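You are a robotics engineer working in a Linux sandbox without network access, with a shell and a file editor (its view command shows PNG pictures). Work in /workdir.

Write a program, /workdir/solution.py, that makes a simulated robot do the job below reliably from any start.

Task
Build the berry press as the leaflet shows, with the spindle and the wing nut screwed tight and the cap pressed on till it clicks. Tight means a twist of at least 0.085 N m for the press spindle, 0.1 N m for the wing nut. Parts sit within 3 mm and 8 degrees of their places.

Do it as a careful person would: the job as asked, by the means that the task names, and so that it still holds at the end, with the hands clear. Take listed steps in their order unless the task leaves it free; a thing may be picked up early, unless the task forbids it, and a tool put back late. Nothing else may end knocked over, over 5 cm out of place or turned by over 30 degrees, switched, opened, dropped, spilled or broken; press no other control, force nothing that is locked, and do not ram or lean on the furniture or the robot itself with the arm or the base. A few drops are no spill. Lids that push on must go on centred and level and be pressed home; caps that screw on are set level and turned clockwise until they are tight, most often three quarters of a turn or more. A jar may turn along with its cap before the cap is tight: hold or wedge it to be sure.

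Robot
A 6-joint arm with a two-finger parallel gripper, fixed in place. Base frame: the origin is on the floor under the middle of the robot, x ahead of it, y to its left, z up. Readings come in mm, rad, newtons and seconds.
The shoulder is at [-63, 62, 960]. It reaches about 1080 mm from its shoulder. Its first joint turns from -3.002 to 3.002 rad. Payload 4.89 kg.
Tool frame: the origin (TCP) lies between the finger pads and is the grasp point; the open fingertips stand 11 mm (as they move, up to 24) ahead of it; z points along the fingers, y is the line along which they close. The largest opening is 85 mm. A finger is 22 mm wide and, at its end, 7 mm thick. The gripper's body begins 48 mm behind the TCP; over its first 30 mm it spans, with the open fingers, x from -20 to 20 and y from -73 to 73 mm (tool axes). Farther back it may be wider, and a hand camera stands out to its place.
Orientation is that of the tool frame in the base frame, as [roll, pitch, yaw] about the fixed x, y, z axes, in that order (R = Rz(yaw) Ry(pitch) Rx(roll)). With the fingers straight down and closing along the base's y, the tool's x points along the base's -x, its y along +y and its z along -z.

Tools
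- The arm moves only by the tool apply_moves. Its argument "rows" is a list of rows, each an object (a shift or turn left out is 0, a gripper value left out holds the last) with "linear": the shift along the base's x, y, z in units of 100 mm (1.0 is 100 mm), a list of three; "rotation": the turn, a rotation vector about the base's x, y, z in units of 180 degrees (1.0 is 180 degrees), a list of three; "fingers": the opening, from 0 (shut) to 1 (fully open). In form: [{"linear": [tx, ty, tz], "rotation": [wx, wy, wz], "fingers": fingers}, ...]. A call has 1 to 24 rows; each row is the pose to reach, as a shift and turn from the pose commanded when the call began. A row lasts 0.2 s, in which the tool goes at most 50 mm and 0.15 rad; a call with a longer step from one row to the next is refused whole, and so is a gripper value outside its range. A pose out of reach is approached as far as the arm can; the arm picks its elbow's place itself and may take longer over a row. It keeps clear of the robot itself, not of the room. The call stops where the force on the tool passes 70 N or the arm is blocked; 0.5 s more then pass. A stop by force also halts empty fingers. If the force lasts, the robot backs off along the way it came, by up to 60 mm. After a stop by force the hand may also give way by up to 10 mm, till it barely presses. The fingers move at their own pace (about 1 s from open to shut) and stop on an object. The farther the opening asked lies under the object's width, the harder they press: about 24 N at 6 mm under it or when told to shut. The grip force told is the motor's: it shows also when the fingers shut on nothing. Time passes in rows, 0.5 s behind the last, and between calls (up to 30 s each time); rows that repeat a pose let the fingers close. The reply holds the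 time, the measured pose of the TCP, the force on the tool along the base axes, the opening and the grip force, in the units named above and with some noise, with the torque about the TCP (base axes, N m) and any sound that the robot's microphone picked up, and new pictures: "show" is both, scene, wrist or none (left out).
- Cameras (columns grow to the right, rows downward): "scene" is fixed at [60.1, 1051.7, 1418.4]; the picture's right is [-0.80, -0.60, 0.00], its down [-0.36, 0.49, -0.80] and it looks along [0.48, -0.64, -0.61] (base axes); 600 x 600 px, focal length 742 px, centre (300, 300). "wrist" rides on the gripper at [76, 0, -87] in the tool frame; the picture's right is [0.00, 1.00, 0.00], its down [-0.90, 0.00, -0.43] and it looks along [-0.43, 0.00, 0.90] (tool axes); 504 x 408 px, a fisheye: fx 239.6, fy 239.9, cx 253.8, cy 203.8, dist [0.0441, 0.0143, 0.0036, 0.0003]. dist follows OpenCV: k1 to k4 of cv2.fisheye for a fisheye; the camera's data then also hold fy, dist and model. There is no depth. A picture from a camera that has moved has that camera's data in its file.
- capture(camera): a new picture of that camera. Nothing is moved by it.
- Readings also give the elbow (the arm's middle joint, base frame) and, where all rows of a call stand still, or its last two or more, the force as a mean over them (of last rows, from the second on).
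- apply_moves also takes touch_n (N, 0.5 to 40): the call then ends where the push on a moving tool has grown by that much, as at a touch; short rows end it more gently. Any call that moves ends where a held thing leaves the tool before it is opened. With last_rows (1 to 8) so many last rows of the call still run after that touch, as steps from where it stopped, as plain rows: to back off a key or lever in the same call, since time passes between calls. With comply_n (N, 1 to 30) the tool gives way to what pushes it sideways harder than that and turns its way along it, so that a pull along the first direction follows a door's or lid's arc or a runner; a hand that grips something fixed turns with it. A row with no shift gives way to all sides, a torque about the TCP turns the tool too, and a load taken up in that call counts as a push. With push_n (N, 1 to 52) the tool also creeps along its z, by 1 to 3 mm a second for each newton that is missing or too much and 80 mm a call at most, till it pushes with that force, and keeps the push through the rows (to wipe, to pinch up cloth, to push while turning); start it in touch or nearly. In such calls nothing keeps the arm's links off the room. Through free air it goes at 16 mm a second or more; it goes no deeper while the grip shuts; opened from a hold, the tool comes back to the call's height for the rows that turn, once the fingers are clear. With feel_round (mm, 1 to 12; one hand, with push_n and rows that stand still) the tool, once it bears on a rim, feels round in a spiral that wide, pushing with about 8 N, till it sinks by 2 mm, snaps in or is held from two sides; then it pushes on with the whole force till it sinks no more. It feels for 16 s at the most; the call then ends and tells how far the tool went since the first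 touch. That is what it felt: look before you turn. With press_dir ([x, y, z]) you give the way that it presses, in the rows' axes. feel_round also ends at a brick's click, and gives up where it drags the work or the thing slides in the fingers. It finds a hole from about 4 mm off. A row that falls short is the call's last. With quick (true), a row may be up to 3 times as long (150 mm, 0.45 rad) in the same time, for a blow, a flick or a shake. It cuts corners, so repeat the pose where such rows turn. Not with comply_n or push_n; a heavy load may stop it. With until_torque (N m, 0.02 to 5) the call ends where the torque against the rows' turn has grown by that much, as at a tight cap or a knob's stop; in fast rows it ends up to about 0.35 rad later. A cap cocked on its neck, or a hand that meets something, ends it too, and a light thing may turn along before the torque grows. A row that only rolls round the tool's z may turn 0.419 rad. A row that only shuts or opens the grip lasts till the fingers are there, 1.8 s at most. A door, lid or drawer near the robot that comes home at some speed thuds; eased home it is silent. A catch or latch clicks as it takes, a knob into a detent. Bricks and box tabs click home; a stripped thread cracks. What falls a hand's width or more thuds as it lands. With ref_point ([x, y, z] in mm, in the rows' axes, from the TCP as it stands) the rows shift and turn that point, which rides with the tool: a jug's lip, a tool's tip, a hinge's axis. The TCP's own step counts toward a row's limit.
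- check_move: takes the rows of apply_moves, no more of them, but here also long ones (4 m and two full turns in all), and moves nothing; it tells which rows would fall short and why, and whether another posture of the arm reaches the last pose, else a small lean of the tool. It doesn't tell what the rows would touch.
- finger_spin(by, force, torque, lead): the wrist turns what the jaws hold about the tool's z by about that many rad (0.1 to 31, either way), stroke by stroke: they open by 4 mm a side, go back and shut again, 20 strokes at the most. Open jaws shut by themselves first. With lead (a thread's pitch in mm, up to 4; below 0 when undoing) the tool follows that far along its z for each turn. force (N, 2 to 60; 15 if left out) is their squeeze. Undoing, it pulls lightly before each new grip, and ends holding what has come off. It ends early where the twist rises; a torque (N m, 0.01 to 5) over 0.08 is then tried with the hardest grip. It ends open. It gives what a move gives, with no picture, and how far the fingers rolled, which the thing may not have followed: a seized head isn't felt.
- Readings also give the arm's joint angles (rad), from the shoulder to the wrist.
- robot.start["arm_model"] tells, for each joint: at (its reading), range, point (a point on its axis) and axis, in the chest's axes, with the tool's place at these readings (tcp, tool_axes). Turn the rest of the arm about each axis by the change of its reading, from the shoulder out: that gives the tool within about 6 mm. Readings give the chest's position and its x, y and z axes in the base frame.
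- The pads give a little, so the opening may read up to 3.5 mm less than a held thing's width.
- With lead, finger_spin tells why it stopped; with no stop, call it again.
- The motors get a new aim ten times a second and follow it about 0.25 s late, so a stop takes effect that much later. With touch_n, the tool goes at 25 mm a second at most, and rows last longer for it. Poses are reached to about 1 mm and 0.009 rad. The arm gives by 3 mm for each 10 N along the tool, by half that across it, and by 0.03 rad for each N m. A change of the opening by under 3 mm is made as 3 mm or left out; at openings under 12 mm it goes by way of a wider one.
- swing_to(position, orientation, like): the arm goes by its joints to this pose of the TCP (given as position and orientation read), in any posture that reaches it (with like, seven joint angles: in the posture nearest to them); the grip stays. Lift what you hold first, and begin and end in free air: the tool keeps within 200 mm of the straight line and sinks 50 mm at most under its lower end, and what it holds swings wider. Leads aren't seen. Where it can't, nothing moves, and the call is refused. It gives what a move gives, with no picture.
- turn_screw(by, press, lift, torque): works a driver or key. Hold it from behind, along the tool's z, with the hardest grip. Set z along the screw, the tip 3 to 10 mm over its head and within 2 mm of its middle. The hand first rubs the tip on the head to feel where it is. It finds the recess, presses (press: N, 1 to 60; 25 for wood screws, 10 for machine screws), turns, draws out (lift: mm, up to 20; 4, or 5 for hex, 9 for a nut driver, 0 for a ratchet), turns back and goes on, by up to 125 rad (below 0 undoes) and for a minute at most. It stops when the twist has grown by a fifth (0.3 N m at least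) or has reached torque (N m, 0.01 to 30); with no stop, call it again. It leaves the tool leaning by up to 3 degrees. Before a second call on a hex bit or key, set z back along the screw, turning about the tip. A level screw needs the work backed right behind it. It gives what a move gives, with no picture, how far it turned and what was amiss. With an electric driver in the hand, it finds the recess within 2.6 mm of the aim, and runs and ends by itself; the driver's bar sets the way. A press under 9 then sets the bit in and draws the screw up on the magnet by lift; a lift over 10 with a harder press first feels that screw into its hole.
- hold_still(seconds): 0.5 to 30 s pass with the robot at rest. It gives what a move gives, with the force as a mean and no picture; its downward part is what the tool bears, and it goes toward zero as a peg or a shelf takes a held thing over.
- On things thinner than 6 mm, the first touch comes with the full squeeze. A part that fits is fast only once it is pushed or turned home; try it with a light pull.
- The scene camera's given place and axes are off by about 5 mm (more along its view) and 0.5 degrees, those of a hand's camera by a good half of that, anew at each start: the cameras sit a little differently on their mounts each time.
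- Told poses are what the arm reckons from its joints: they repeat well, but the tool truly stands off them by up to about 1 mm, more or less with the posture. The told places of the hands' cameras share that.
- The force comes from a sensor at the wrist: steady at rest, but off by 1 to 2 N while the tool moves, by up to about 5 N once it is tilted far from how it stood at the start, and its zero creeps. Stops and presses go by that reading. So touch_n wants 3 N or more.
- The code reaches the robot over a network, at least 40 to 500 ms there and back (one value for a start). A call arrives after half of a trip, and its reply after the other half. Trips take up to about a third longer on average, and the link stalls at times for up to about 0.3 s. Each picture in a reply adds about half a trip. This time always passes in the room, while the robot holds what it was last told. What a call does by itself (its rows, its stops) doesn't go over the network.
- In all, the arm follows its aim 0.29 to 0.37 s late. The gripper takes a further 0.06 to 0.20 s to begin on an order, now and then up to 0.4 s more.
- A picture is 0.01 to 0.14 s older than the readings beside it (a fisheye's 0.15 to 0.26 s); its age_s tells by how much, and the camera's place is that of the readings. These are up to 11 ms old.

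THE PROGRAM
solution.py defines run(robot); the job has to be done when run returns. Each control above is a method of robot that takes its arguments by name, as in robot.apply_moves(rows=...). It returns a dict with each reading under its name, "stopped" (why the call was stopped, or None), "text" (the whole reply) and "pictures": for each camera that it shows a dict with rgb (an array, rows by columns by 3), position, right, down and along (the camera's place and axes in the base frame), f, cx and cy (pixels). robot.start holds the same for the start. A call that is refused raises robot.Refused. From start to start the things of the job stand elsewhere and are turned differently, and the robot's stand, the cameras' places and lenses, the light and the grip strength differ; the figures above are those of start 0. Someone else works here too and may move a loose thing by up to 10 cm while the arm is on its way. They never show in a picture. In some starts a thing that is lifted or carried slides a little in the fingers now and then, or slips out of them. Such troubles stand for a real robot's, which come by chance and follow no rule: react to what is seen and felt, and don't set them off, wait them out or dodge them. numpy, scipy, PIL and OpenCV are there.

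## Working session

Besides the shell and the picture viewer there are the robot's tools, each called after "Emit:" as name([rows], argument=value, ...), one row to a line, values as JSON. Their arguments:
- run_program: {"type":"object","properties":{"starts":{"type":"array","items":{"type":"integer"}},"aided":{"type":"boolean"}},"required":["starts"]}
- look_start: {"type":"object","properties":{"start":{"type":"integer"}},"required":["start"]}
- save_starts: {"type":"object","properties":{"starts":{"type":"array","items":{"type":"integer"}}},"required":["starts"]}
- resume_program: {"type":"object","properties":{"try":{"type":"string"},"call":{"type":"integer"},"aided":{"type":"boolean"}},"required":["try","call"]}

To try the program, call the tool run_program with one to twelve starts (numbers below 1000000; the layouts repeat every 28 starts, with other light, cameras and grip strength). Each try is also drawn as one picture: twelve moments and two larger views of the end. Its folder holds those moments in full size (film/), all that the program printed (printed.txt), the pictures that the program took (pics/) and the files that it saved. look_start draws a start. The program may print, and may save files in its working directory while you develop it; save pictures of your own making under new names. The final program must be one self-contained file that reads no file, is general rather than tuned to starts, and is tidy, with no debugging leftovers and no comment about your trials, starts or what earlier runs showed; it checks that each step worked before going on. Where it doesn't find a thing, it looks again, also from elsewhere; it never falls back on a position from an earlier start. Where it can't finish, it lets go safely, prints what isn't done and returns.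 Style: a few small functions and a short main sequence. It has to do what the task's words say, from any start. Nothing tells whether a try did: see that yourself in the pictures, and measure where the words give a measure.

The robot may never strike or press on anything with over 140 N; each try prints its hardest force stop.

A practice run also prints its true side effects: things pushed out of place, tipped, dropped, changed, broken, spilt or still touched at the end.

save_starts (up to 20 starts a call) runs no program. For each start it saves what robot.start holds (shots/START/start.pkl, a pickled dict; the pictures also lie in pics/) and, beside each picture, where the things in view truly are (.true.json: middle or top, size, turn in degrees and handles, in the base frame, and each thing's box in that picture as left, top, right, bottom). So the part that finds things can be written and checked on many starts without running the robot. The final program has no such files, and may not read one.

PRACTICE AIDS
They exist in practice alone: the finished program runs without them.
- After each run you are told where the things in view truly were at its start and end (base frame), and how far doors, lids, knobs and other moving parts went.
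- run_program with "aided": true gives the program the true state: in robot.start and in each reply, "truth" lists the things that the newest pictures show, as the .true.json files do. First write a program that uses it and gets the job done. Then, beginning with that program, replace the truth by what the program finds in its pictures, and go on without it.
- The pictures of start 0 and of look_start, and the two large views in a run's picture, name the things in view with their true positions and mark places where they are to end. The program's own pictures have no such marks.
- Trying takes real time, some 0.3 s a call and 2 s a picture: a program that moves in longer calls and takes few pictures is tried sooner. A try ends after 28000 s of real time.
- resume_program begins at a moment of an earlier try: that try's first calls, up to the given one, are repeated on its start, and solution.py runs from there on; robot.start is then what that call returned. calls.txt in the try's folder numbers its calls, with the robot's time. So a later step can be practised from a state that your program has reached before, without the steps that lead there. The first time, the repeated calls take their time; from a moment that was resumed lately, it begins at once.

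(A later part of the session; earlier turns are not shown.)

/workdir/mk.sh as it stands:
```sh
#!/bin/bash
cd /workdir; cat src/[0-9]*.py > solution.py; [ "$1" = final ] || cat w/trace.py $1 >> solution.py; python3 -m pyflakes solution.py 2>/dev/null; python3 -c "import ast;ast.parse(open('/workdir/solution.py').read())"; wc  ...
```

```bash
cd /workdir && cat src/3_vision.py src/4_arm.py
```

```text
# ---------------------------------------------------------------- seeing

class View:
    """A wrist picture, with the camera's pose and a map of its edges."""

    def __init__(self, picture, hand, mount):
        self.lens, self.hand, self.mount = picture, hand, mount
        self.told = np.eye(4)
        axes = np.column_stack([picture["right"], picture["down"], picture["along"]])
        self.told[:3, :3], self.told[:3, 3] = Rotation.from_matrix(axes).as_matrix(), picture["position"]
        self.image = cv2.GaussianBlur(picture["rgb"].astype(np.float32), (0, 0), 0.7)
        gx, gy = (cv2.Sobel(self.image, -1, *order, scale=1 / 8) for order in ((1, 0), (0, 1)))
        doubled = (gx * gx - gy * gy).sum(2) + 2j * (gx * gy).sum(2)
        crest = abs(doubled) / (cv2.dilate(abs(doubled), np.ones((3, 3))) + 1)
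        doubled *= crest / (abs(doubled) + 80)
        self.edge_map = np.dstack([doubled.real, doubled.imag])

    @property
    def camera(self):
        return self.told @ self.mount

    def project(self, points, nudge=np.eye(4)):
        q, lens = apply(inv(self.camera @ nudge), points), self.lens
        off_axis = np.hypot(q[..., 0], q[..., 1]) + 1e-9
        angle = np.arctan2(off_axis, q[..., 2])
        scale = angle * np.polyval([*lens["dist"][::-1], 1], angle ** 2) / off_axis
        return q[..., :2] * scale[..., None] * (lens["f"], lens["fy"]) + (lens["cx"], lens["cy"])

    def in_frame(self, pixels):
        size = np.array(self.image.shape[1::-1])
        offset = pixels - size / 2
        return (abs(offset) < size / 2 - 4).all(-1) & (norm(offset, axis=-1) < 0.51 * size[0])

    def visible(self, thing, others=()):
        """The thing's edge samples, in its own frame, that nothing hides; foreshortened edges get fewer."""
        eye = self.camera[:3, 3]
        edges = own_edges(thing.kind, apply(inv(thing.pose), eye))
        points = apply(thing.pose, edges[:, :3])
        rays = points - eye
        lengths = norm(np.cross(edges[:, 3:] @ thing.pose[:3, :3].T, rays), axis=1) / norm(rays, axis=1)
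        seen = self.in_frame(self.project(points)) & (np.diff(np.cumsum(lengths).round(), prepend=0) > 0)
        ray = thing.at - eye
        for other in (self.hand, *others):
            nearest = eye + ray * np.clip((other.at - eye) @ ray / (ray @ ray), 0, 1)
            if norm(other.at - nearest) > other.kind.radius + thing.kind.radius:
                continue
            back = inv(other.pose)
            for solid in other.kind.solids:
                seen[seen] = ~solid.hides(apply(back, points[seen]), apply(back, eye))
        return edges[seen]

    def trace(self, pose, edges):
        """Where the edge samples fall in the picture, and their normals there."""
        pixels = self.project(apply(pose, edges[:, :3]))
        along = self.project(apply(pose, edges[:, :3] + 0.2 * edges[:, 3:])) - pixels
        return pixels, along[:, ::-1] * (-1, 1) / (norm(along, axis=1)[:, None] + 1e-9)

    def best_shift(self, pixels, normals, slide):
        """The shift, of up to slide pixels, that lays an outline best on the picture's edges."""
        pixels, normals = (a[::1 + len(a) // 300] for a in (pixels, normals))
        shifts = np.mgrid[-slide:slide + 1, -slide:slide + 1].reshape(2, -1).T
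        support = (sample(self.edge_map, pixels + shifts[:, None]) * doubled_angle(normals)).sum((1, 2))
        support = cv2.GaussianBlur(support.reshape(2 * slide + 1, -1), (0, 0), 1.0).ravel()
        return shifts[np.argmax(support * (1 - 0.1 * norm(shifts, axis=1) / max(slide, 1)))]

    def snap(self, pose, edges, reach, slide):
        """The picture's edges nearest to the model's: their pixels, normals and weights."""
        pixels, normals = self.trace(pose, edges)
        pixels += self.best_shift(pixels, normals, slide)
        steps = np.arange(-reach - 1, reach + 1.01, 0.25)
        line = pixels[:, None] + normals[:, None] * steps[:, None]
        profile = sum(sample(self.image, line + k * normals[:, None, ::-1] * (1, -1)) for k in (-1, 0, 1)) / 3
        slope = norm(profile[:, 4:] - profile[:, :-4], axis=2)
        before, here, after, steps = slope[:, :-2], slope[:, 1:-1], slope[:, 2:], steps[3:-3]
        peaks = np.sqrt(here) * (here >= before) * (here > after)
        pick = np.arange(len(edges)), np.argmax(peaks * np.exp(-(steps / reach) ** 2), 1)
        fine = (before - after)[pick] / np.minimum((before + after - 2 * here)[pick], -1e-6) / 8
        weights = (peaks[pick] / 4.5).clip(0, 1) ** 2 * 100 / (len(edges) + 30)
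        return pixels + normals * (steps[pick[1]] + fine.clip(-0.25, 0.25))[:, None], normals, weights

    def shown(self, pose, edges):
        """For each edge sample, how well the picture shows an edge that runs the same way (-1 to 1), and that way."""
        pixels, normals = self.trace(pose, edges)
        ways = doubled_angle(normals)
        return (sample(self.edge_map, pixels[None])[0] * ways).sum(1), ways

    def support(self, pose, edges):
        """How many of the samples the picture shows; what lines of one direction alone give doesn't count."""
        shown, ways = self.shown(pose, edges)
        return shown.sum() - norm((shown - shown.mean()) @ ways)


def sample(image, pixels):
    return cv2.remap(image, pixels.astype(np.float32), None, cv2.INTER_CUBIC)


def doubled_angle(v):
    return np.stack([v[..., 0] ** 2 - v[..., 1] ** 2, 2 * v[..., 0] * v[..., 1]], -1) / ((v ** 2).sum(-1) + 1e-9)[..., None]


def own_edges(kind, eye):
    edges = np.vstack([solid.edges(eye) for solid in kind.solids])
    for solid in kind.solids:
        edges = edges[~solid.hides(edges[:, :3], eye)]
    return edges


def sightings(views, thing, others):
    return [(view, edges) for view in views if len(edges := view.visible(thing, others))]


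def rated(views, thing, others=()):
    """The thing, scored by how much of its outline the pictures show."""
    seen = sightings(views, thing, others)
    shown = sum(view.support(thing.pose, edges) for view, edges in seen)
    return Thing(thing.kind, thing.pose, shown / (sum(len(edges) for _, edges in seen) + 5))


def best(things):
    return max(things, key=lambda thing: thing.score)


def nudged(pose, step):
    """The pose shifted by step[:3] and turned by step[3:6] hundredths of a radian, in its own axes."""
    return pose @ frame(step[:3], step[3:6] / 100)


def fit(views, thing, freedom, others=(), slide=6, mount_freedom=0.0):
    """The thing at the pose that fits the pictures best. freedom: how far each of nudged's steps may go."""
    spread = np.r_[freedom, np.zeros(6) + mount_freedom].astype(float)
    x, free, mount = np.zeros(12), np.flatnonzero(spread), views[0].mount
    for reach, slide in ((1, slide), (3, slide // 2), (2.5, 0), (2, 0), (1.5, 0)):
        pose = nudged(thing.pose, x)
        seen = sightings(views, Thing(thing.kind, pose), others)
        if not seen:
            return Thing(thing.kind, thing.pose)
        found = [view.snap(pose, edges, reach, slide) for view, edges in seen]
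        weights = np.concatenate([weight for _, _, weight in found])

        def misses(step):
            at, nudge = nudged(thing.pose, x + step), frame(step[6:9], step[9:] / 100)
            return np.concatenate([((view.project(apply(at, edges[:, :3]), nudge) - pixels) * normals).sum(1)
                                   for (view, edges), (pixels, normals, _) in zip(seen, found)])

        miss = misses(np.zeros(12))
        slopes = np.column_stack([misses(0.1 * np.eye(12)[k]) - miss for k in free]) / 0.1
        prior, step = 1 / spread[free] ** 2, np.zeros(12)
        for tolerance in np.geomspace(reach + slide, reach / 3, 10):
            trust = slopes.T * weights / (1 + ((miss + slopes @ step[free]) / tolerance) ** 2)
            step[free] = -np.linalg.solve(trust @ slopes + np.diag(prior), trust @ miss + prior * x[free])
        x += step
        if np.any(mount_freedom):
            mount[:] = mount @ frame(step[6:9], step[9:] / 100)
    return rated(views, Thing(thing.kind, nudged(thing.pose, x)), others)


class Sweep:
    """The edges that some pictures show in level slices of a region, for sliding a part's outline over."""
    CELL = 2.0

    def __init__(self, views, low, high):
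        self.views, self.slices = views, {}
        lines = [a + self.CELL * np.arange((b - a) // (4 * self.CELL) * 4) for a, b in zip(low, high)]
        self.grid = np.dstack(np.meshgrid(*lines, indexing="ij"))

    def slice(self, z):
        z = self.CELL * round(z / self.CELL)
        if z not in self.slices:
            size = self.grid.shape[1::-1]
            points = np.pad(cv2.resize(self.grid, None, fx=0.25, fy=0.25), ((0, 0), (0, 0), (0, 1)), constant_values=z)
            total, weights = 0, 0.15
            for view in self.views:
                pixels, ray = view.project(points), view.camera[:3, 3] - points
                weight = view.in_frame(pixels) * (pixels[..., 1] < 232) * (ray[..., 2] / norm(ray, axis=2)).clip(0) ** 4
                flat = sample(view.image, cv2.resize(pixels, size))
                gx, gy = (cv2.Sobel(flat, -1, *order, scale=1 / 8) for order in ((0, 1), (1, 0)))
                doubled = np.dstack([(gx * gx - gy * gy).sum(2), 2 * (gx * gy).sum(2)])
                weight = cv2.resize(weight.astype(np.float32), size)[..., None]
                total, weights = total + weight * doubled / (norm(doubled, axis=2)[..., None] + 100), weights + weight
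            self.slices[z] = total / weights
        return self.slices[z]

    def scores(self, kind, pose):
        """How well the outline from above fits, with the pose shifted to each cell."""
        edges = own_edges(kind, 1e4 * pose[2, :3])
        edges = edges[abs(edges[:, 3:] @ pose[2, :3]) < 0.8]
        points = apply(pose, edges[:, :3])
        edges, points = (a[::1 + len(a) // 100] for a in (edges, points))
        votes = -doubled_angle((edges[:, 3:] @ pose[:3, :3].T)[:, :2]).astype(np.float32)
        total = np.zeros(self.grid.shape[:2], np.float32)
        for point, vote in zip(points, votes):
            i, j = np.round(point[:2] / self.CELL).astype(int)
            cut = self.slice(point[2])[max(i, 0):len(total) + min(i, 0), max(j, 0):total.shape[1] + min(j, 0)]
            total[max(-i, 0):, max(-j, 0):][:len(cut), :cut.shape[1]] += cut[..., 0] * vote[0] + cut[..., 1] * vote[1]
        return total / len(points)

    def candidates(self, kind, poses, count, others=()):
        scores = np.array([self.scores(kind, pose) for pose in poses])
        top = scores.max(0)
        peaks = sorted(map(tuple, np.argwhere(top == cv2.dilate(top, np.ones((9, 9))))), key=lambda cell: -top[cell])
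        things = (Thing(kind, shifted(poses[scores[:, i, j].argmax()], (*self.grid[i, j], 0)), top[i, j]) for i, j in peaks)
        return list(islice((thing for thing in things if not any(overlap(thing, other) for other in others)), count))


def fit_pan(views, guess, others=(), mount_freedom=0.0):
    """The pan near the guess: first its rings, then the turn that suits its sockets, then its spout."""
    rings = Thing(Kind("rings", PAN.solids[:2]), guess.pose)
    pose = fit(views, rings, (9, 9, 0.3, 0, 0, 0), others, 14, mount_freedom).pose
    for turns in (np.radians(np.arange(-18, 18, 1.5)), np.arange(10) * PI / 5):
        pose = best(rated(views[:3], Thing(guess.kind, pose @ spin(turn)), others) for turn in turns).pose
    return fit(views, Thing(guess.kind, pose), (2, 2, 0.3, 0, 0, 3), others, 0, mount_freedom)


def calibrate(views, guess):
    """The pan's pose; the camera's mount, which the views share, is corrected along with it."""
    mount, trials = views[0].mount, []
    for ahead in range(-15, 16, 5):
        mount[:] = frame((0, 0, ahead))
        trials.append((fit_pan(views, guess, (), (3, 3, 3, 0.6, 0.6, 0.6)), mount.copy()))
    pan, mount[:] = max(trials, key=lambda trial: trial[0].score)
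    return pan


def nearest_views(views, thing, count=3):
    def distance(view):
        pixel = view.project(thing.at + 20 * UP)
        return norm(view.camera[:3, 3] - thing.at) + 1e3 * (not view.in_frame(pixel) or pixel[1] > 235)
    return sorted(views, key=distance)[:count]


@lru_cache
def in_holder(kind):
    return Kind(kind.name, kind.solids + [kind.holder]) if kind.holder else kind


def resting_poses(kind):
    turns = np.arange(0, kind.period, PI / 24) if kind.period else [0]
    levels = [BOARD_TOP] if kind.holder or kind.name == PAN.name else [TABLE_TOP, BOARD_TOP]
    leaning = [spin(turn) @ frame((0, 0, TABLE_TOP + 6), (lean, 0, 0)) for lean in kind.leans for turn in np.arange(8) * PI / 4]
    return [frame((0, 0, z), turn * UP) for z in levels for turn in turns] + leaning


def fit_resting(views, guess, others, slide=3):
    """The part near the guess: level on the table or the board, unless it fits clearly better tilted."""
    kind, shape, turn = guess.kind, in_holder(guess.kind), 8 * bool(guess.kind.period)
    level = frame(guess.at, yaw_of(guess.pose) * UP)
    if guess.at[2] > BOARD_TOP + 15:
        return fit(views, guess, (5, 5, 5, 12, 12, turn), others, slide)
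    if kind.holder:
        level[2, 3] = BOARD_TOP
        found = fit(views, Thing(shape, level), (5, 5, 0.3, 0, 0, turn), others, slide)
        return Thing(kind, found.pose, found.score)
    starts = [guess.pose] + [level @ spin(k * PI / 2) @ frame((0, 0, TABLE_TOP + 6 - level[2, 3]), (lean, 0, 0))
                             for lean in kind.leans for k in range(4)]
    free = best(fit(views, Thing(kind, pose), (5, 5, 4, 12, 12, turn), others, slide) for pose in starts)
    level = frame(free.at, yaw_of(free.pose) * UP)
    level[2, 3] = min((TABLE_TOP, BOARD_TOP), key=lambda z: abs(z - free.at[2]))
    flat = fit(views, Thing(kind, level), (5, 5, 0.3, 0, 0, turn), others, 2)
    return flat if flat.score > 0.9 * free.score else free


def search(sweep, kind, count, others):
    """The likeliest places, clear of the other things, where the pictures show parts of this kind."""
    guesses = sweep.candidates(in_holder(kind), resting_poses(kind), 3 * count + 4, others)
    fits = [fit_resting(nearest_views(sweep.views, guess), Thing(kind, guess.pose), others) for guess in guesses]
    found = []
    for thing in sorted(fits, key=lambda thing: -thing.score):
        if not any(overlap(thing, other) for other in others + found):
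            found.append(thing)
    return found


# ---------------------------------------------------------------- the arm

DOWN = frame(turn=(0, PI, 0))
SHOULDER = np.array([60.0, 0.0, 960.0])     # on the first joint's axis


class Trouble(Exception):
    """A step did not work out, but may be tried again."""


class Stuck(Exception):
    """The job can't go on."""


def tool(at, yaw, lean=(0, 0, 0)):
    return frame(at, lean) @ spin(yaw) @ DOWN


def raised(pose, height):
    return shifted(pose, height * UP)


def bearing(point):
    """The way that the arm faces when its wrist is over this point."""
    x, y = point[:2] - SHOULDER[:2]
    return np.arctan2(y, x) - np.arcsin(min(133.3 / np.hypot(x, y), 1))


def strain(pose):
    """A cost under 4 for poses that the arm reaches with ease, rising steeply toward its limits."""
    wrist = pose[:3, 3] - 242 * pose[:3, 2]
    side = spin(bearing(wrist))[:3, 1]
    out = np.cross(pose[:3, 2], side)
    stretch = norm(wrist - 99.7 * out / norm(out) - 133.3 * side - SHOULDER)
    roll = abs(np.arctan2(out @ pose[:3, 1], -out @ pose[:3, 0]))
    return max(stretch - 793, 160 - stretch, 0) ** 2 + 2e3 * max(roll - 2.6, 0) + roll


def between(start, goal, step=45, turn=0.135):
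    """Evenly spaced poses up to the goal; the hand rolls the way that its last joint allows."""
    ends = []
    for pose in (start, goal):
        facing = bearing(pose[:3, 3])
        ends.append(np.r_[pose[:3, 3], facing + wrap(yaw_of(pose @ DOWN) - facing), lean_of(-pose[:3, 2])])
    change = ends[1] - ends[0]
    count = int(np.ceil(max(norm(change[:3]) / step, norm(change[3:]) / turn, 1)))
    return [tool(q[:3], q[3], q[4:]) for q in np.linspace(*ends, count + 1)[1:]]


def viewpoint(point, offset):
    """A pose from which the point lies at this offset in the tool's axes, leaning outward if it is far."""
    poses = [tool(point, bearing(point)) @ frame(turn=(0, -lean, 0)) @ frame(-np.array(offset))
             for lean in np.arange(0, 0.8, 0.1)]
    return min(poses, key=lambda pose: strain(pose) + 50 * (1 + pose[2, 2]))


class Arm:
    """The robot, moved by poses in the base frame."""

    def __init__(self, robot):
        self.robot, self.mount, self.clicked = robot, np.eye(4), False
        self.read(robot.start)
        self.aim = self.pose

    def read(self, reply):
        self.reply, self.opening = reply, reply["opening"]
        self.pose = frame(reply["position"], Rotation.from_euler("xyz", reply["orientation"]).as_rotvec())
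        self.clicked |= any(sound in str(reply.get("heard")) for sound in ("snap", "click"))

    def call(self, control, **arguments):
        """Runs a control that moves the tool as it sees fit."""
        self.read(getattr(self.robot, control)(**arguments))
        self.aim = self.pose

    def follow(self, path, opening=None, **options):
        """Runs along the poses; tells whether it came to their end."""
        fingers = {} if opening is None else {"fingers": min(opening, 85) / 85}
        for first in range(0, len(path), 24):
            poses = path[first:first + 24]
            rows = [dict(linear=list((pose[:3, 3] - self.aim[:3, 3]) / 100),
                         rotation=list(turn_of(pose @ inv(self.aim)) / PI), **fingers) for pose in poses]
            self.call("apply_moves", rows=rows, **options)
            miss = inv(poses[-1]) @ self.pose
            shift, turn = norm(miss[:3, 3]), norm(turn_of(miss))
            if self.reply["stopped"]:
                return False
            if shift < 1.5 and turn < 0.02:
                self.aim = poses[-1] @ frame(miss[:3, 3] / 2, turn_of(miss) / 2)
            elif first + 24 < len(path) and (shift > 30 or turn > 0.1):
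                return False
        return True

    def move(self, goal, opening=None, step=45, turn=0.135, **options):
        return self.follow(between(self.aim, goal, step, turn) + [goal], opening, **options)

    def feel_to(self, goal):
        """Moves gently till the goal or a touch; tells how far above the goal it is then."""
        self.move(goal, step=3.5, touch_n=4)
        return self.pose[2, 3] - goal[2, 3]

    def press(self, force, **options):
        self.call("apply_moves", rows=[{}] * 8, push_n=force, **options)

    def set_fingers(self, opening):
        self.follow([self.aim], opening)

    def view(self):
        picture = self.robot.capture(camera="wrist")["pictures"]["wrist"]
        return View(picture, Thing(gripper(round(self.opening)), self.pose), self.mount)
```

```bash
cd /workdir && cat src/5_bench.py
```

```text
# ---------------------------------------------------------------- the bench

WORK_AREA = (200, -100), (790, 1000)
SURVEYS = ([(400, y) for y in range(850, 0, -160)] + [(560, y) for y in range(110, 800, 160)],
           [(600, y) for y in range(830, 0, -160)] + [(360, y) for y in range(110, 950, 160)])
SURE = 0.2      # the score from which a thing counts as found
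SEEN = 0.12     # the score from which it counts as seen where it was expected
SLACK = 14      # how much wider than a part the fingers open


@dataclass(eq=False)
class Load(Thing):
    """The part in the hand, with its pose in the tool's frame."""
    width: float = 0.0
    as_taken: np.ndarray = None     # its pose before any sliding
    taken_at: np.ndarray = None     # the tool's pose then


def on_board(pose):
    return frame((*pose[:2, 3], BOARD_TOP), yaw_of(pose) * UP)


class Bench:
    """What is known of the things on the bench, and the ways to move and look among them."""

    def __init__(self, robot):
        self.arm = Arm(robot)
        self.board = self.leaflet = self.load = None
        self.pan = None     # with all that has been built into it
        self.loose = []

    def things(self, but=None):
        return [thing for thing in [self.pan] + self.loose if thing not in (None, but)]

    def build_in(self, part, seat):
        self.loose.remove(part)
        self.pan.kind = Kind(PAN.name, self.pan.kind.solids + [solid.placed(seat) for solid in part.kind.solids], PAN.period)

    def carried(self, pose):
        return [Thing(self.load.kind, pose @ self.load.pose)] if self.load else []

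    def unload(self):
        """Counts the part in the hand as loose again, where it is now."""
        self.loose += self.carried(self.arm.pose)
        self.load = None

    def gaps(self, pose, opening, enough, but=None):
        """The room between the hand, with its load, and each thing."""
        hand = [Thing(gripper(round(opening)), pose), Thing(CAMERA, pose)] + self.carried(pose)
        around = filter(None, [TABLE, self.board, self.leaflet] + self.things(but))
        return np.array([min(gap(part, thing, enough) for part in hand) for thing in around])

    def headroom(self, pose, opening, room):
        """How far the hand has to go up from this pose to have that much room."""
        return next((lift for lift in range(0, 200, 10) if self.gaps(raised(pose, lift), opening, room).min() >= room), 200)

    def rise(self):
        arm = self.arm
        arm.move(raised(arm.aim, self.headroom(arm.aim, arm.opening, 15)), step=20)

    def travel(self, goal, opening=None):
        """Goes to the goal over whatever stands in the way."""
        arm = self.arm
        path = [arm.aim] + between(arm.aim, goal, 40, 0.4)
        heights = np.array([pose[2, 3] for pose in path])
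        for k, pose in enumerate(path[1:-1], 1):
            if lift := self.headroom(pose, max(opening or 0, arm.opening), 18):
                heights[k - 1:k + 2] = heights[k - 1:k + 2].clip(pose[2, 3] + lift)
        heights = np.minimum(np.maximum.accumulate(heights), np.maximum.accumulate(heights[::-1])[::-1])
        path = [raised(pose, height - pose[2, 3]) for pose, height in zip(path, heights)]
        corners = [arm.aim, path[0]] + path + [path[-1], goal]
        rows = [pose for start, end in zip(corners, corners[1:]) for pose in between(start, end)]
        arrived = arm.follow(rows, opening)
        self.check_load()
        if not arrived or norm(arm.pose[:3, 3] - goal[:3, 3]) > 8:
            raise Trouble(f"the arm stopped on its way ({arm.reply['stopped']})")

    def check_load(self):
        if self.load and self.arm.opening < self.load.width - 5:
            self.unload()
            part = self.loose[-1]
            part.pose = on_board(part.pose)
            raise Trouble(f"the {part.kind.name} slipped out of the fingers")

    def back_off(self):
        """After a mishap: lets go of what isn't being carried, and gets clear."""
        if not self.load:
            self.arm.set_fingers(self.arm.opening + SLACK)
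        self.rise()

    def view_from(self, pose):
        self.travel(raised(pose, self.headroom(pose, 85, 25)), None if self.load else 85)
        return self.arm.view()

    def close_views(self, thing):
        points = thing.points
        middle, height = (points.min(0) + points.max(0)) / 2, np.ptp(points[:, 2])
        poses = [viewpoint(middle, (20, side, 65 + height / 2)) for side in (-45, 45)]
        return [self.view_from(pose) for pose in sorted(poses, key=lambda pose: norm(pose[:3, 3] - self.arm.aim[:3, 3]))]

    def survey(self, places):
        return [self.view_from(viewpoint(np.array([x, y, BOARD_TOP]), (35, 0, 215))) for x, y in places]

    def find_pan(self, sweep):
        """Looks at the pan from all round, which also tells how the camera sits on its mount."""
        guess = sweep.candidates(PAN, resting_poses(PAN), 1, [self.leaflet])[0]
        stations = (40, 155, 2.4, 0), (20, 165, 0.8, 0), (-15, 155, 0, 0.5), (60, 155, -0.8, 0), (0, 155, -2.4, 0)
        poses = [frame(guess.at, (bearing(guess.at) + yaw) * UP) @ frame((ahead, 0, height), (0, -lean, 0)) @ DOWN
                 for ahead, height, yaw, lean in stations]
        pan = calibrate([self.view_from(pose) for pose in poses], guess)
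        return pan if pan.score > SURE else None

    def find_board(self, sweep):
        poses = [frame((0, 0, TABLE_TOP), turn * UP) for turn in np.radians(np.arange(-5, 5.1, 0.5))]
        self.board = best(fit(sweep.views, guess, (3, 3, 0, 0, 0, 1), (), 2) for guess in sweep.candidates(BOARD, poses, 6))
        self.leaflet = Thing(LEAFLET, self.board.pose @ frame((148, 0, 0)))

    def take_stock(self):
        """Finds the board, the pan and the parts; looks a second time, from elsewhere, if any is in doubt."""
        views = []
        for places in SURVEYS:
            views += self.survey(places)
            if not self.pan:
                sweep = Sweep(views, *WORK_AREA)
                self.find_board(sweep)
                self.pan = self.find_pan(sweep)
            sweep, self.loose = Sweep(views, *WORK_AREA), []
            self.find_board(sweep)
            for kind, count in KIT.items():
                self.loose += search(sweep, kind, count, [self.leaflet] + self.things())[:count]
            if self.pan and sum(part.score > SURE for part in self.loose) == sum(KIT.values()):
                return
        if not self.pan:
            raise Stuck("the pan was not found")

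    def measure(self, thing):
        """Measures a thing from close by, if two pictures in a row show it at the same place."""
        views = self.close_views(thing)
        others = self.things(but=thing) + self.carried(self.arm.pose)
        found = fit_pan(views, thing, others) if thing is self.pan else fit_resting(views, thing, others, 8)
        if found.score < SURE or min(rated([view], found, others).score for view in views) < 0.45 * found.score:
            return False
        thing.pose = found.pose
        return True

    def locate(self, thing):
        """Measures where a thing is now; if it isn't there, looks round the place and then everywhere."""
        for places in (None, None, *SURVEYS):
            if self.measure(thing):
                return
            middle = thing.at[:2]
            area = WORK_AREA if places else (middle - 150, middle + 150)
            sweep = Sweep(self.survey(places or middle + [(-60, -70), (40, 0), (-60, 70)]), *area)
            thing.pose = best(search(sweep, thing.kind, 1, [self.leaflet] + self.things(but=thing)) or [thing]).pose
        if not self.measure(thing):
            raise Stuck(f"the {thing.kind.name} was not found")

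    def has_stayed(self, thing, view):
        """Whether a new picture shows the thing where it was measured."""
        others = self.things(but=thing) + self.carried(self.arm.pose)
        found = fit([view], thing, (3, 3, 0, 0, 0, 4 * bool(thing.kind.period)), others, 6)
        return found.score > SEEN and norm(found.points - thing.points, axis=1).max() < 2.5
```

```bash
cd /workdir && cat src/6_build.py w/trace.py w/lab.py
```

```text
# ---------------------------------------------------------------- picking and placing

SPINDLE_TWIST, NUT_TWIST = 0.12, 0.16       # N m, with a margin over what the task asks


def crowding(bench, pose, opening, but=None):
    gaps = bench.gaps(pose, opening, 10, but)
    return 0.5 * ((10 - gaps) ** 2).sum() + 500 * (0.8 - gaps).clip(0).sum()


def easiest_way(seat, period, in_hand):
    """Of the turns at which a part fits its seat, the one that the arm reaches best."""
    ways = [seat @ spin(turn) for turn in np.arange(0, 2 * PI, period or PI / 6)]
    return min(ways, key=lambda way: strain(raised(way @ inv(in_hand), 60)))


def choose_grip(bench, part, seat):
    """The tool's pose and the part's width for the grip with most room and ease, both here and at the seat."""
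    kind, grips = part.kind, []
    for hold in kind.holds:
        for yaw, lean in product(hold.yaws, hold.leans):
            tips = frame(hold.tips + 11 * abs(np.sin(lean)) * UP, yaw * UP) @ frame(turn=(0, lean, 0))
            grip = tips @ frame(fingertips(hold.width) * UP) @ DOWN
            here, there = part.pose @ grip, easiest_way(seat, kind.period, inv(grip)) @ grip
            poses = here, raised(here, np.ptp(kind.points[:, 2]) + 20), raised(there, 60)
            grips.append((hold.cost + 60 * abs(lean) + sum(map(strain, poses)), here, there, hold.width))
    choice = np.inf, None, None
    for cost, here, there, width in sorted(grips, key=lambda grip: grip[0]):
        if cost < choice[0]:
            cost += crowding(bench, here, width + SLACK, part) + crowding(bench, there, width + SLACK, part)
            choice = min(choice, (cost, here, width), key=lambda grip: grip[0])
    return choice[1:]


def pick(bench, part, seat):
    arm, name = bench.arm, part.kind.name
    bench.locate(part)
    grip, width = choose_grip(bench, part, seat)
    above = grip @ frame((apply(inv(grip), part.points)[:, 2].min() - fingertips(width) - 12) * UP)
    bench.travel(above, width + SLACK)
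    if not bench.has_stayed(part, arm.view()):
        raise Trouble(f"the {name} has moved")
    short = arm.feel_to(grip)
    if arm.reply["stopped"]:
        arm.move(raised(arm.pose, 1.5))
    if short < 3:
        arm.set_fingers(0)
    if short >= 3 or abs(arm.opening - width) > 3:
        raise Trouble(f"the fingers missed the {name}")
    in_hand = frame((inv(arm.pose) @ grip)[:3, 3] * (1, 0, 1)) @ inv(grip) @ part.pose
    if not part.kind.period:
        in_hand = in_hand @ spin(np.arctan2(-in_hand[1, 0], in_hand[1, 1]))
    bench.loose.remove(part)
    bench.load = Load(part.kind, in_hand, width=width, as_taken=in_hand, taken_at=arm.pose)
    arm.move(raised(grip, 20), step=10)
    bench.check_load()


def measure_load(bench, view):
    """How the part sits in the fingers: as it was taken, unless the picture clearly shows it slid or tipped."""
    load, hand = bench.load, bench.arm.pose
    edges = view.visible(Thing(load.kind, hand @ load.as_taken))
    edges = edges[abs(edges[:, 3:] @ load.as_taken[1, :3]) > 0.6]
    pads = frame((fingertips(load.width) - 7) * UP)

    def merit(change):
        pose = pads @ frame(change[0] * UP, (0, change[1], 0)) @ inv(pads) @ load.as_taken
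        doubt = 0.2 * min(norm(apply(pose - load.as_taken, load.kind.points), axis=1).max() / 4, 1)
        return view.shown(hand @ pose, edges)[0].sum() / (len(edges) + 3) - doubt, pose

    changes = product(np.arange(-3, 10.1, 0.5), np.arange(-0.2, 0.201, 0.01))
    return max(map(merit, changes), key=lambda trial: trial[0])[1]


def line_up(bench, seat, period):
    """Brings the held part over its seat; gives the tool's pose that sets it there."""
    arm, load = bench.arm, bench.load
    for _ in range(5):
        way = easiest_way(bench.pan.pose @ seat, period, load.pose)
        lift = bench.pan.points[:, 2].max() + 12 - way[2, 3]
        bench.travel(raised(way @ inv(load.pose), lift))
        view = arm.view()
        before, load.pose = load.pose, measure_load(bench, view)
        if not bench.has_stayed(bench.pan, view):
            bench.locate(bench.pan)
        elif norm(apply(load.pose - before, load.kind.points), axis=1).max() < 2:
            arm.move(raised(way @ inv(load.pose), lift - 4))
            return way @ inv(load.pose)
    raise Trouble(f"the {load.kind.name} could not be lined up")


def insert(bench, seat, period, near_enough=2.5):
    """Lowers the held part to its seat; where it catches, pushes gently and then feels round for the way in."""
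    arm = bench.arm
    goal = line_up(bench, seat, period)
    for feel in ({}, {"feel_round": 4}, {}, {"feel_round": 6}):
        short = arm.feel_to(raised(goal, -2)) - 2
        bench.check_load()
        if short > 2.5:
            arm.press(10, press_dir=[0, 0, -1], **feel)
            goal[:2, 3], short = arm.pose[:2, 3], arm.pose[2, 3] - goal[2, 3]
        if short < near_enough:
            return bench.check_load()
    raise Trouble(f"the {bench.load.kind.name} did not go in")


def release(bench, width):
    bench.unload()
    bench.arm.set_fingers(width + SLACK)
    bench.rise()


def sits_at(bench, part, seat):
    """Looks whether a part that was let go sits at its seat."""
    expected = Thing(part.kind, bench.pan.pose @ seat)
    views = bench.close_views(expected)
    found = fit(views, expected, (1, 1, 5, 2, 2, 8 * bool(part.kind.period)), bench.things(but=part), 6)
    part.pose, miss = found.pose if found.score > SEEN else on_board(found.pose), inv(expected.pose) @ found.pose
    return found.score > SEEN and norm(miss[:3, 3]) < 3 and norm(turn_of(miss)) < 0.13


# ---------------------------------------------------------------- the steps of the leaflet

def set_on(bench, seat, near_enough=8):
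    insert(bench, seat, bench.load.kind.period, near_enough)
    release(bench, bench.load.width)
    return seat


def slide_on(bench, seat):
    """For the plate, whose last few millimetres the palm can't follow past the spindle."""
    set_on(bench, raised(seat, 9))
    return seat


def screw_spindle(bench, seat):
    arm, width = bench.arm, bench.load.width
    insert(bench, raised(seat, 5.5), 0)
    bench.unload()
    for _ in range(6):
        arm.call("finger_spin", by=15, force=15, torque=SPINDLE_TWIST, lead=1.0)
        if "torque" in str(arm.reply["stopped"]):
            release(bench, width)
            return seat
    raise Stuck("the spindle did not come tight")


def turn_till_tight(arm, goal):
    """Rolls the hand on to the goal; tells whether the nut came tight on the way."""
    for _ in range(4):
        if arm.move(goal, turn=0.39, until_torque=NUT_TWIST):
            return False
        if arm.reply["torque"][2] > 0.9 * NUT_TWIST:
            return True
    raise Stuck("the wing nut binds")


def screw_nut(bench, seat):
    """Half a turn at a time, lifting the open fingers over the wings to go back."""
    arm, load, pan = bench.arm, bench.load, bench.pan
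    insert(bench, raised(seat, 9.4) @ spin(bearing(pan.at) + PI / 2 - yaw_of(pan.pose) + yaw_of(DOWN @ load.pose)), 2 * PI)
    bench.unload()
    half_turn = pan.pose @ spin(PI) @ inv(pan.pose)
    arm.follow(between(arm.aim, half_turn @ arm.aim), push_n=5)
    home = tool(apply(pan.pose @ seat, [0, 0, 2 + fingertips(load.width)]), bearing(pan.at) + PI / 2)
    for stroke in range(1, 20):
        grip = raised(home, max(9.4 - 0.75 * stroke, 0.75))
        arm.set_fingers(load.width + SLACK)
        arm.move(raised(half_turn @ grip, 30))
        arm.move(raised(grip, 30), turn=0.39)
        arm.move(grip)
        arm.set_fingers(0)
        if turn_till_tight(arm, raised(half_turn @ grip, -0.75)):
            turn = yaw_of(inv(pan.pose) @ arm.pose @ DOWN)
            release(bench, load.width)
            return seat @ spin(turn)
    raise Stuck("the wing nut did not come tight")


def press_cap(bench, seat):
    """Sets the cap on the spindle's tip, then presses it with the shut fingertips till it clicks."""
    arm = bench.arm
    arm.clicked = False
    set_on(bench, raised(seat, 1.2), 3)
    top = tool(apply(bench.pan.pose @ seat, [0, 0, 18.5 + fingertips(0)]), bearing(bench.pan.at))
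    arm.move(raised(top, 20))
    arm.set_fingers(0)
    arm.feel_to(raised(top, -2))
    for force in (15, 30, 42, 52):
        if not arm.clicked:
            arm.press(force)
    arm.move(raised(arm.pose, 60))
    if not arm.clicked:
        raise Stuck("the cap did not click")
    return seat


def leaflet_steps():
    """Each part, its seat in the pan's frame and how it is fitted. Every other stave goes in first, to leave room."""
    sockets = [spin(k * PI / 5) @ frame((48.35, 0, 24), PI / 2 * UP) for k in (0, 2, 4, 6, 8, 1, 3, 5, 7, 9)]
    stack = [(HOOP, 78, 0, set_on), (SPINDLE, 24, 0, screw_spindle), (PLATE, 34, 0, slide_on),
             (BLOCK, 100, 0, set_on), (BLOCK, 114, PI / 2, set_on), (WASHER, 128, 0, set_on),
             (NUT, 136, 0, screw_nut), (CAP, 154.7, 0, press_cap)]
    return ([(STAVE, seat, set_on) for seat in sockets]
            + [(kind, frame(height * UP, yaw * UP), action) for kind, height, yaw, action in stack])


def install(bench, kind, seat, action):
    """Fetches a part, the farthest of its kind first, and fits it; tries again after a mishap."""
    for _ in range(6):
        try:
            if not bench.load:
                parts = [part for part in bench.loose if part.kind is kind]
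                if not parts:
                    raise Stuck(f"no {kind.name} was found")
                pick(bench, max(parts, key=lambda part: norm(part.at - SHOULDER)), bench.pan.pose @ seat)
            reached = action(bench, seat)
            if sits_at(bench, bench.loose[-1], reached):
                return bench.build_in(bench.loose[-1], reached)
            raise (Trouble if action in (set_on, slide_on) else Stuck)(f"the {kind.name} is not at its seat")
        except Trouble as trouble:
            print(f"Trying again: {trouble}.")
            bench.back_off()
    raise Stuck(f"the {kind.name} could not be fitted")


def put_back(bench):
    """Sets down what the hand still holds, where it was taken."""
    try:
        bench.travel(raised(bench.load.taken_at, 25))
        bench.arm.feel_to(raised(bench.load.taken_at, -5))
    except Trouble:
        bench.arm.feel_to(raised(bench.arm.pose, -200))
    release(bench, bench.load.width)


def run(robot):
    bench, steps = Bench(robot), leaflet_steps()
    try:
        bench.take_stock()
        while steps:
            install(bench, *steps[0])
            steps.pop(0)
        print("The press is built.")
    except (Trouble, Stuck, robot.Refused) as reason:
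        print(f"Stopped: {reason}. Not done: {', '.join(kind.name for kind, _, _ in steps)}.")
        bench.back_off()
        if bench.load:
            put_back(bench)
    bench.rise()


# ======== DEV TRACE ========
import pickle as _pk, time as _tm, traceback as _tb, builtins as _bi
_LOG, _S = [], dict(built=[], fit=None, n=0, t=0.0, calls=0)
np.set_printoptions(precision=1, suppress=True, linewidth=200)
def _p(*a): _bi.print(f"[{_S['t']:6.1f} c{_S['calls']}]", *a)
def _d(t): return f"{t.kind.name} {t.at.round(1)} yaw {np.degrees(yaw_of(t.pose)):.1f} tilt {np.degrees(norm(lean_of(t.pose[:3,2]))):.1f} s {t.score:.2f}"
def _m(a, b):
    m = inv(a) @ b
    return f"d{m[:3,3].round(1)} r{np.degrees(turn_of(m)).round(1)}"
def _wrap(owner, name, after):
    get, put = (owner.get, owner.__setitem__) if isinstance(owner, dict) else (lambda n: getattr(owner, n), lambda n, v: setattr(owner, n, v))
    f = get(name)
    def g(*a, **k):
        r = f(*a, **k); after(r, *a, **k); return r
    put(name, g)
_G = globals()
_wrap(_G, 'fit', lambda r, views, thing, *a, **k: _S.update(fit=(thing.pose.copy(), r)))
def _lastfit(): return f"{_m(_S['fit'][0], _S['fit'][1].pose)} s {_S['fit'][1].score:.2f}"
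def _call(r, arm, control, **k):
    y = arm.reply; _S['t'] = y['time']; _S['calls'] += 1
    _LOG.append(('call', _S['calls'], control, {a: b for a, b in k.items() if a != 'rows'}, {a: b for a, b in y.items() if a not in ('pictures', 'truth')}))
    if y['stopped'] and 'touch_n' not in k or y.get('heard') or control != 'apply_moves' or 'push_n' in k:
        _p('   call', control, {a: b for a, b in k.items() if a != 'rows'}, 'stopped:', y['stopped'], 'heard:', y.get('heard'), y['position'], 'F', y['wrist_force'], 'T', y['torque'], 'o', y['opening'],
           [l for l in y['text'].split('\n') if l.split(':')[0] not in y and l.strip() and l.strip()[0] not in '[]'])
_wrap(Arm, 'call', _call)
def _view(v, arm):
    _S['calls'] += 1; _S['n'] += 1; b = _S.get('bench')
    state = dict(mount=arm.mount.copy(), board=b.board and b.board.pose, pan=b.pan and b.pan.pose, loose=[(t.kind.name, t.pose) for t in b.loose],
                 built=list(_S['built']), truth=_S.get('truth'), load=b.load and (b.load.kind.name, b.load.pose, b.load.width, b.load.taken_at, b.load.as_taken))
    _LOG.append(('view', _S['calls'], dict(v.lens, rgb=cv2.imencode('.png', v.lens['rgb'])[1]), arm.pose, arm.opening, state))
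_wrap(Arm, 'view', _view)
_wrap(Bench, '__init__', lambda r, b, robot: _S.update(bench=b))
def _stock(r, b):
    _p('stock', _d(b.board), '|', _d(b.pan), 'mount', b.arm.mount[:3, 3], turn_of(b.arm.mount) * 100)
    _p('   staves', ' '.join(f'{t.score:.2f}' for t in b.loose if t.kind is STAVE))
    for t in b.loose:
        if t.kind is not STAVE: _p('  ', _d(t))
_wrap(Bench, 'take_stock', _stock)
_measure = Bench.measure
def _meas(b, thing):
    old = thing.pose; sc = []; r0 = _G['rated']
    def rr(views, *a):
        t = r0(views, *a)
        if len(views) == 1: sc.append(round(float(t.score), 2))
        return t
    _G['rated'] = rr
    try: ok = _measure(b, thing)
    finally: _G['rated'] = r0
    _p('measure', ok, _lastfit()[-4:], _d(thing), _m(old, thing.pose), sc); return ok
Bench.measure = _meas
_wrap(Bench, 'has_stayed', lambda r, b, t, v: _p('  stayed', t.kind.name, r, _lastfit()))
def _ml(r, b, v):
    t = b.carried(b.arm.pose)[0]; t = Thing(t.kind, b.arm.pose @ b.load.as_taken); mid = apply(t.pose, [0, 0, t.kind.points[:, 2].max() / 2]); tr = ''
    for x in _S.get('truth') or []:
        if t.kind.name in x['name'] and norm(mid - x['centre']) < 20: tr = f"TRUE {(x['centre'] - mid) @ b.arm.pose[:3, :3]} tilt {x['tilt']} (nom {np.degrees(norm(lean_of(t.pose[:3,2]))):.0f})"
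    _p('  load', _m(b.load.as_taken, r), 'o', b.arm.opening, tr)
_wrap(_G, 'measure_load', _ml)
_wrap(Bench, 'build_in', lambda r, b, part, seat: _S['built'].append((part.kind.name, seat)))
class _Proxy:
    def __init__(s, robot): s._r = robot
    def __getattr__(s, n): return getattr(s._r, n)
    def capture(s, **k):
        r = s._r.capture(**k); _S['truth'] = r.get('truth'); return r
_wrap(_G, 'sits_at', lambda r, b, part, seat: _p('  SITS', part.kind.name, r, _lastfit()))
_wrap(_G, 'choose_grip', lambda r, b, part, seat: _p('  grip w', r[1], 'yaw %.0f lean %.0f gap %.1f' % (np.degrees(yaw_of(r[0] @ DOWN)), np.degrees(norm(lean_of(-r[0][:3, 2]))), b.gaps(r[0], r[1] + SLACK, 10, part).min())))
_wrap(Arm, 'feel_to', lambda r, arm, goal: _p('  feel', round(r, 1), 'touch' if arm.reply['stopped'] else '', (arm.pose - goal)[:2, 3], 'F', arm.reply['wrist_force'], 'o', arm.opening))
_run = run
def run(robot):
    t0 = _tm.process_time()
    try: _run(_Proxy(robot))
    except Exception: _tb.print_exc(file=__import__('sys').stdout)
    _p('cpu', round(_tm.process_time() - t0), 'views', _S['n'])
    _pk.dump(_LOG, open('log.pkl', 'wb'))
import glob, pickle, time, sys
exec(''.join(open(f).read() for f in sorted(glob.glob('/workdir/src/[0-9]*.py'))))
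np.set_printoptions(precision=2, suppress=True, linewidth=170)
KINDS={k.name:k for k in list(KIT)+[PAN]}
def toolpose(d):
    T = np.eye(4); T[:3,:3] = Rotation.from_euler('xyz', d['orientation']).as_matrix(); T[:3,3] = d['position']; return T
def load(path):
    L = pickle.load(open(path + '/log.pkl', 'rb')); mount = np.eye(4)
    V = {n: View(d['pictures']['wrist'], Thing(gripper(round(d['opening'])), toolpose(d)), mount) for n, d in L if 'wrist' in d['pictures']}
    return V, dict(L), mount
class Log:
        L = pickle.load(open('/workdir/runs/' + path + '/log.pkl', 'rb'))
        s.raw = {e[1]: e for e in L if e[0] == 'view'}; s.calls = {e[1]: e for e in L if e[0] == 'call'}; s.ids = list(s.raw)
        s.mount = s.raw[s.ids[-1]][5]['mount'].copy()
    def view(s, c):
        _, _, lens, pose, o, _ = s.raw[c]
        return View(dict(lens, rgb=cv2.imdecode(lens['rgb'], 1)), Thing(gripper(round(o)), pose), s.mount)
    def bench(s, c):
        _, _, _, pose, o, st = s.raw[c]; b = Bench.__new__(Bench)
        b.arm = type('A', (), dict(pose=pose, aim=pose, opening=o))()
        b.board = None if st['board'] is None else Thing(BOARD, st['board']); b.leaflet = b.board and Thing(LEAFLET, b.board.pose @ frame((148, 0, 0)))
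        b.pan = None if st['pan'] is None else Thing(PAN, st['pan'])
        b.loose = [Thing(KINDS[n], p) for n, p in st['loose']]
        for n, p in st['built']: b.loose.append(Thing(KINDS[n], p)); b.build_in(b.loose[-1], p)
        b.truth = st.get('truth')
        l = st['load']; b.load = l and Load(KINDS[l[0]], l[1], width=l[2], taken_at=l[3], as_taken=l[4] if len(l) > 4 else l[1])
        return b
def overlay(v, things, half=60, k=4, others=(), centre=None, label='', dots=True):
    uvs = [v.project(apply(t.pose, v.visible(t, others)[:, :3])) for t in things]
    uv = np.vstack(uvs) if uvs else np.zeros((0,2)); c = (uv.mean(0) if centre is None and len(uv) else np.array(centre if centre is not None else (252,204))).round()
    A = np.array([[k, 0, (half - c[0]) * k], [0, k, (half - c[1]) * k]], float)
    im = cv2.warpAffine(v.lens['rgb'][:, :, ::-1], A, (int(2 * half * k),) * 2, flags=cv2.INTER_CUBIC)
    for p in uv[:len(uv)*dots] @ A[:, :2].T + A[:, 2]: cv2.circle(im, tuple(np.round(p * 16).astype(int)), 16, (0, 255, 0), -1, cv2.LINE_AA, 4)
    cv2.putText(im, label, (5, 20), 0, 0.6, (0, 255, 255), 2)
    return im
def sheet(ims, cols, path='/workdir/w/a.png'):
    ims = list(ims)
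    while len(ims) % cols: ims.append(ims[0] * 0)
    cv2.imwrite(path, np.vstack([np.hstack(ims[i:i + cols]) for i in range(0, len(ims), cols)]))
def desc(t): return f"{t.kind.name:8s} {t.at.round(1)} yaw {np.degrees(yaw_of(t.pose)):6.1f} tilt {np.degrees(norm(lean_of(t.pose[:3,2]))):4.1f} s {t.score:.2f}"
def dm(a, b):
    m = inv(a) @ b
    return f"d{m[:3,3].round(1)} r{np.degrees(turn_of(m)).round(1)}"
```

```bash
cd /workdir && ./mk.sh
```

```text
1109 solution.py
```

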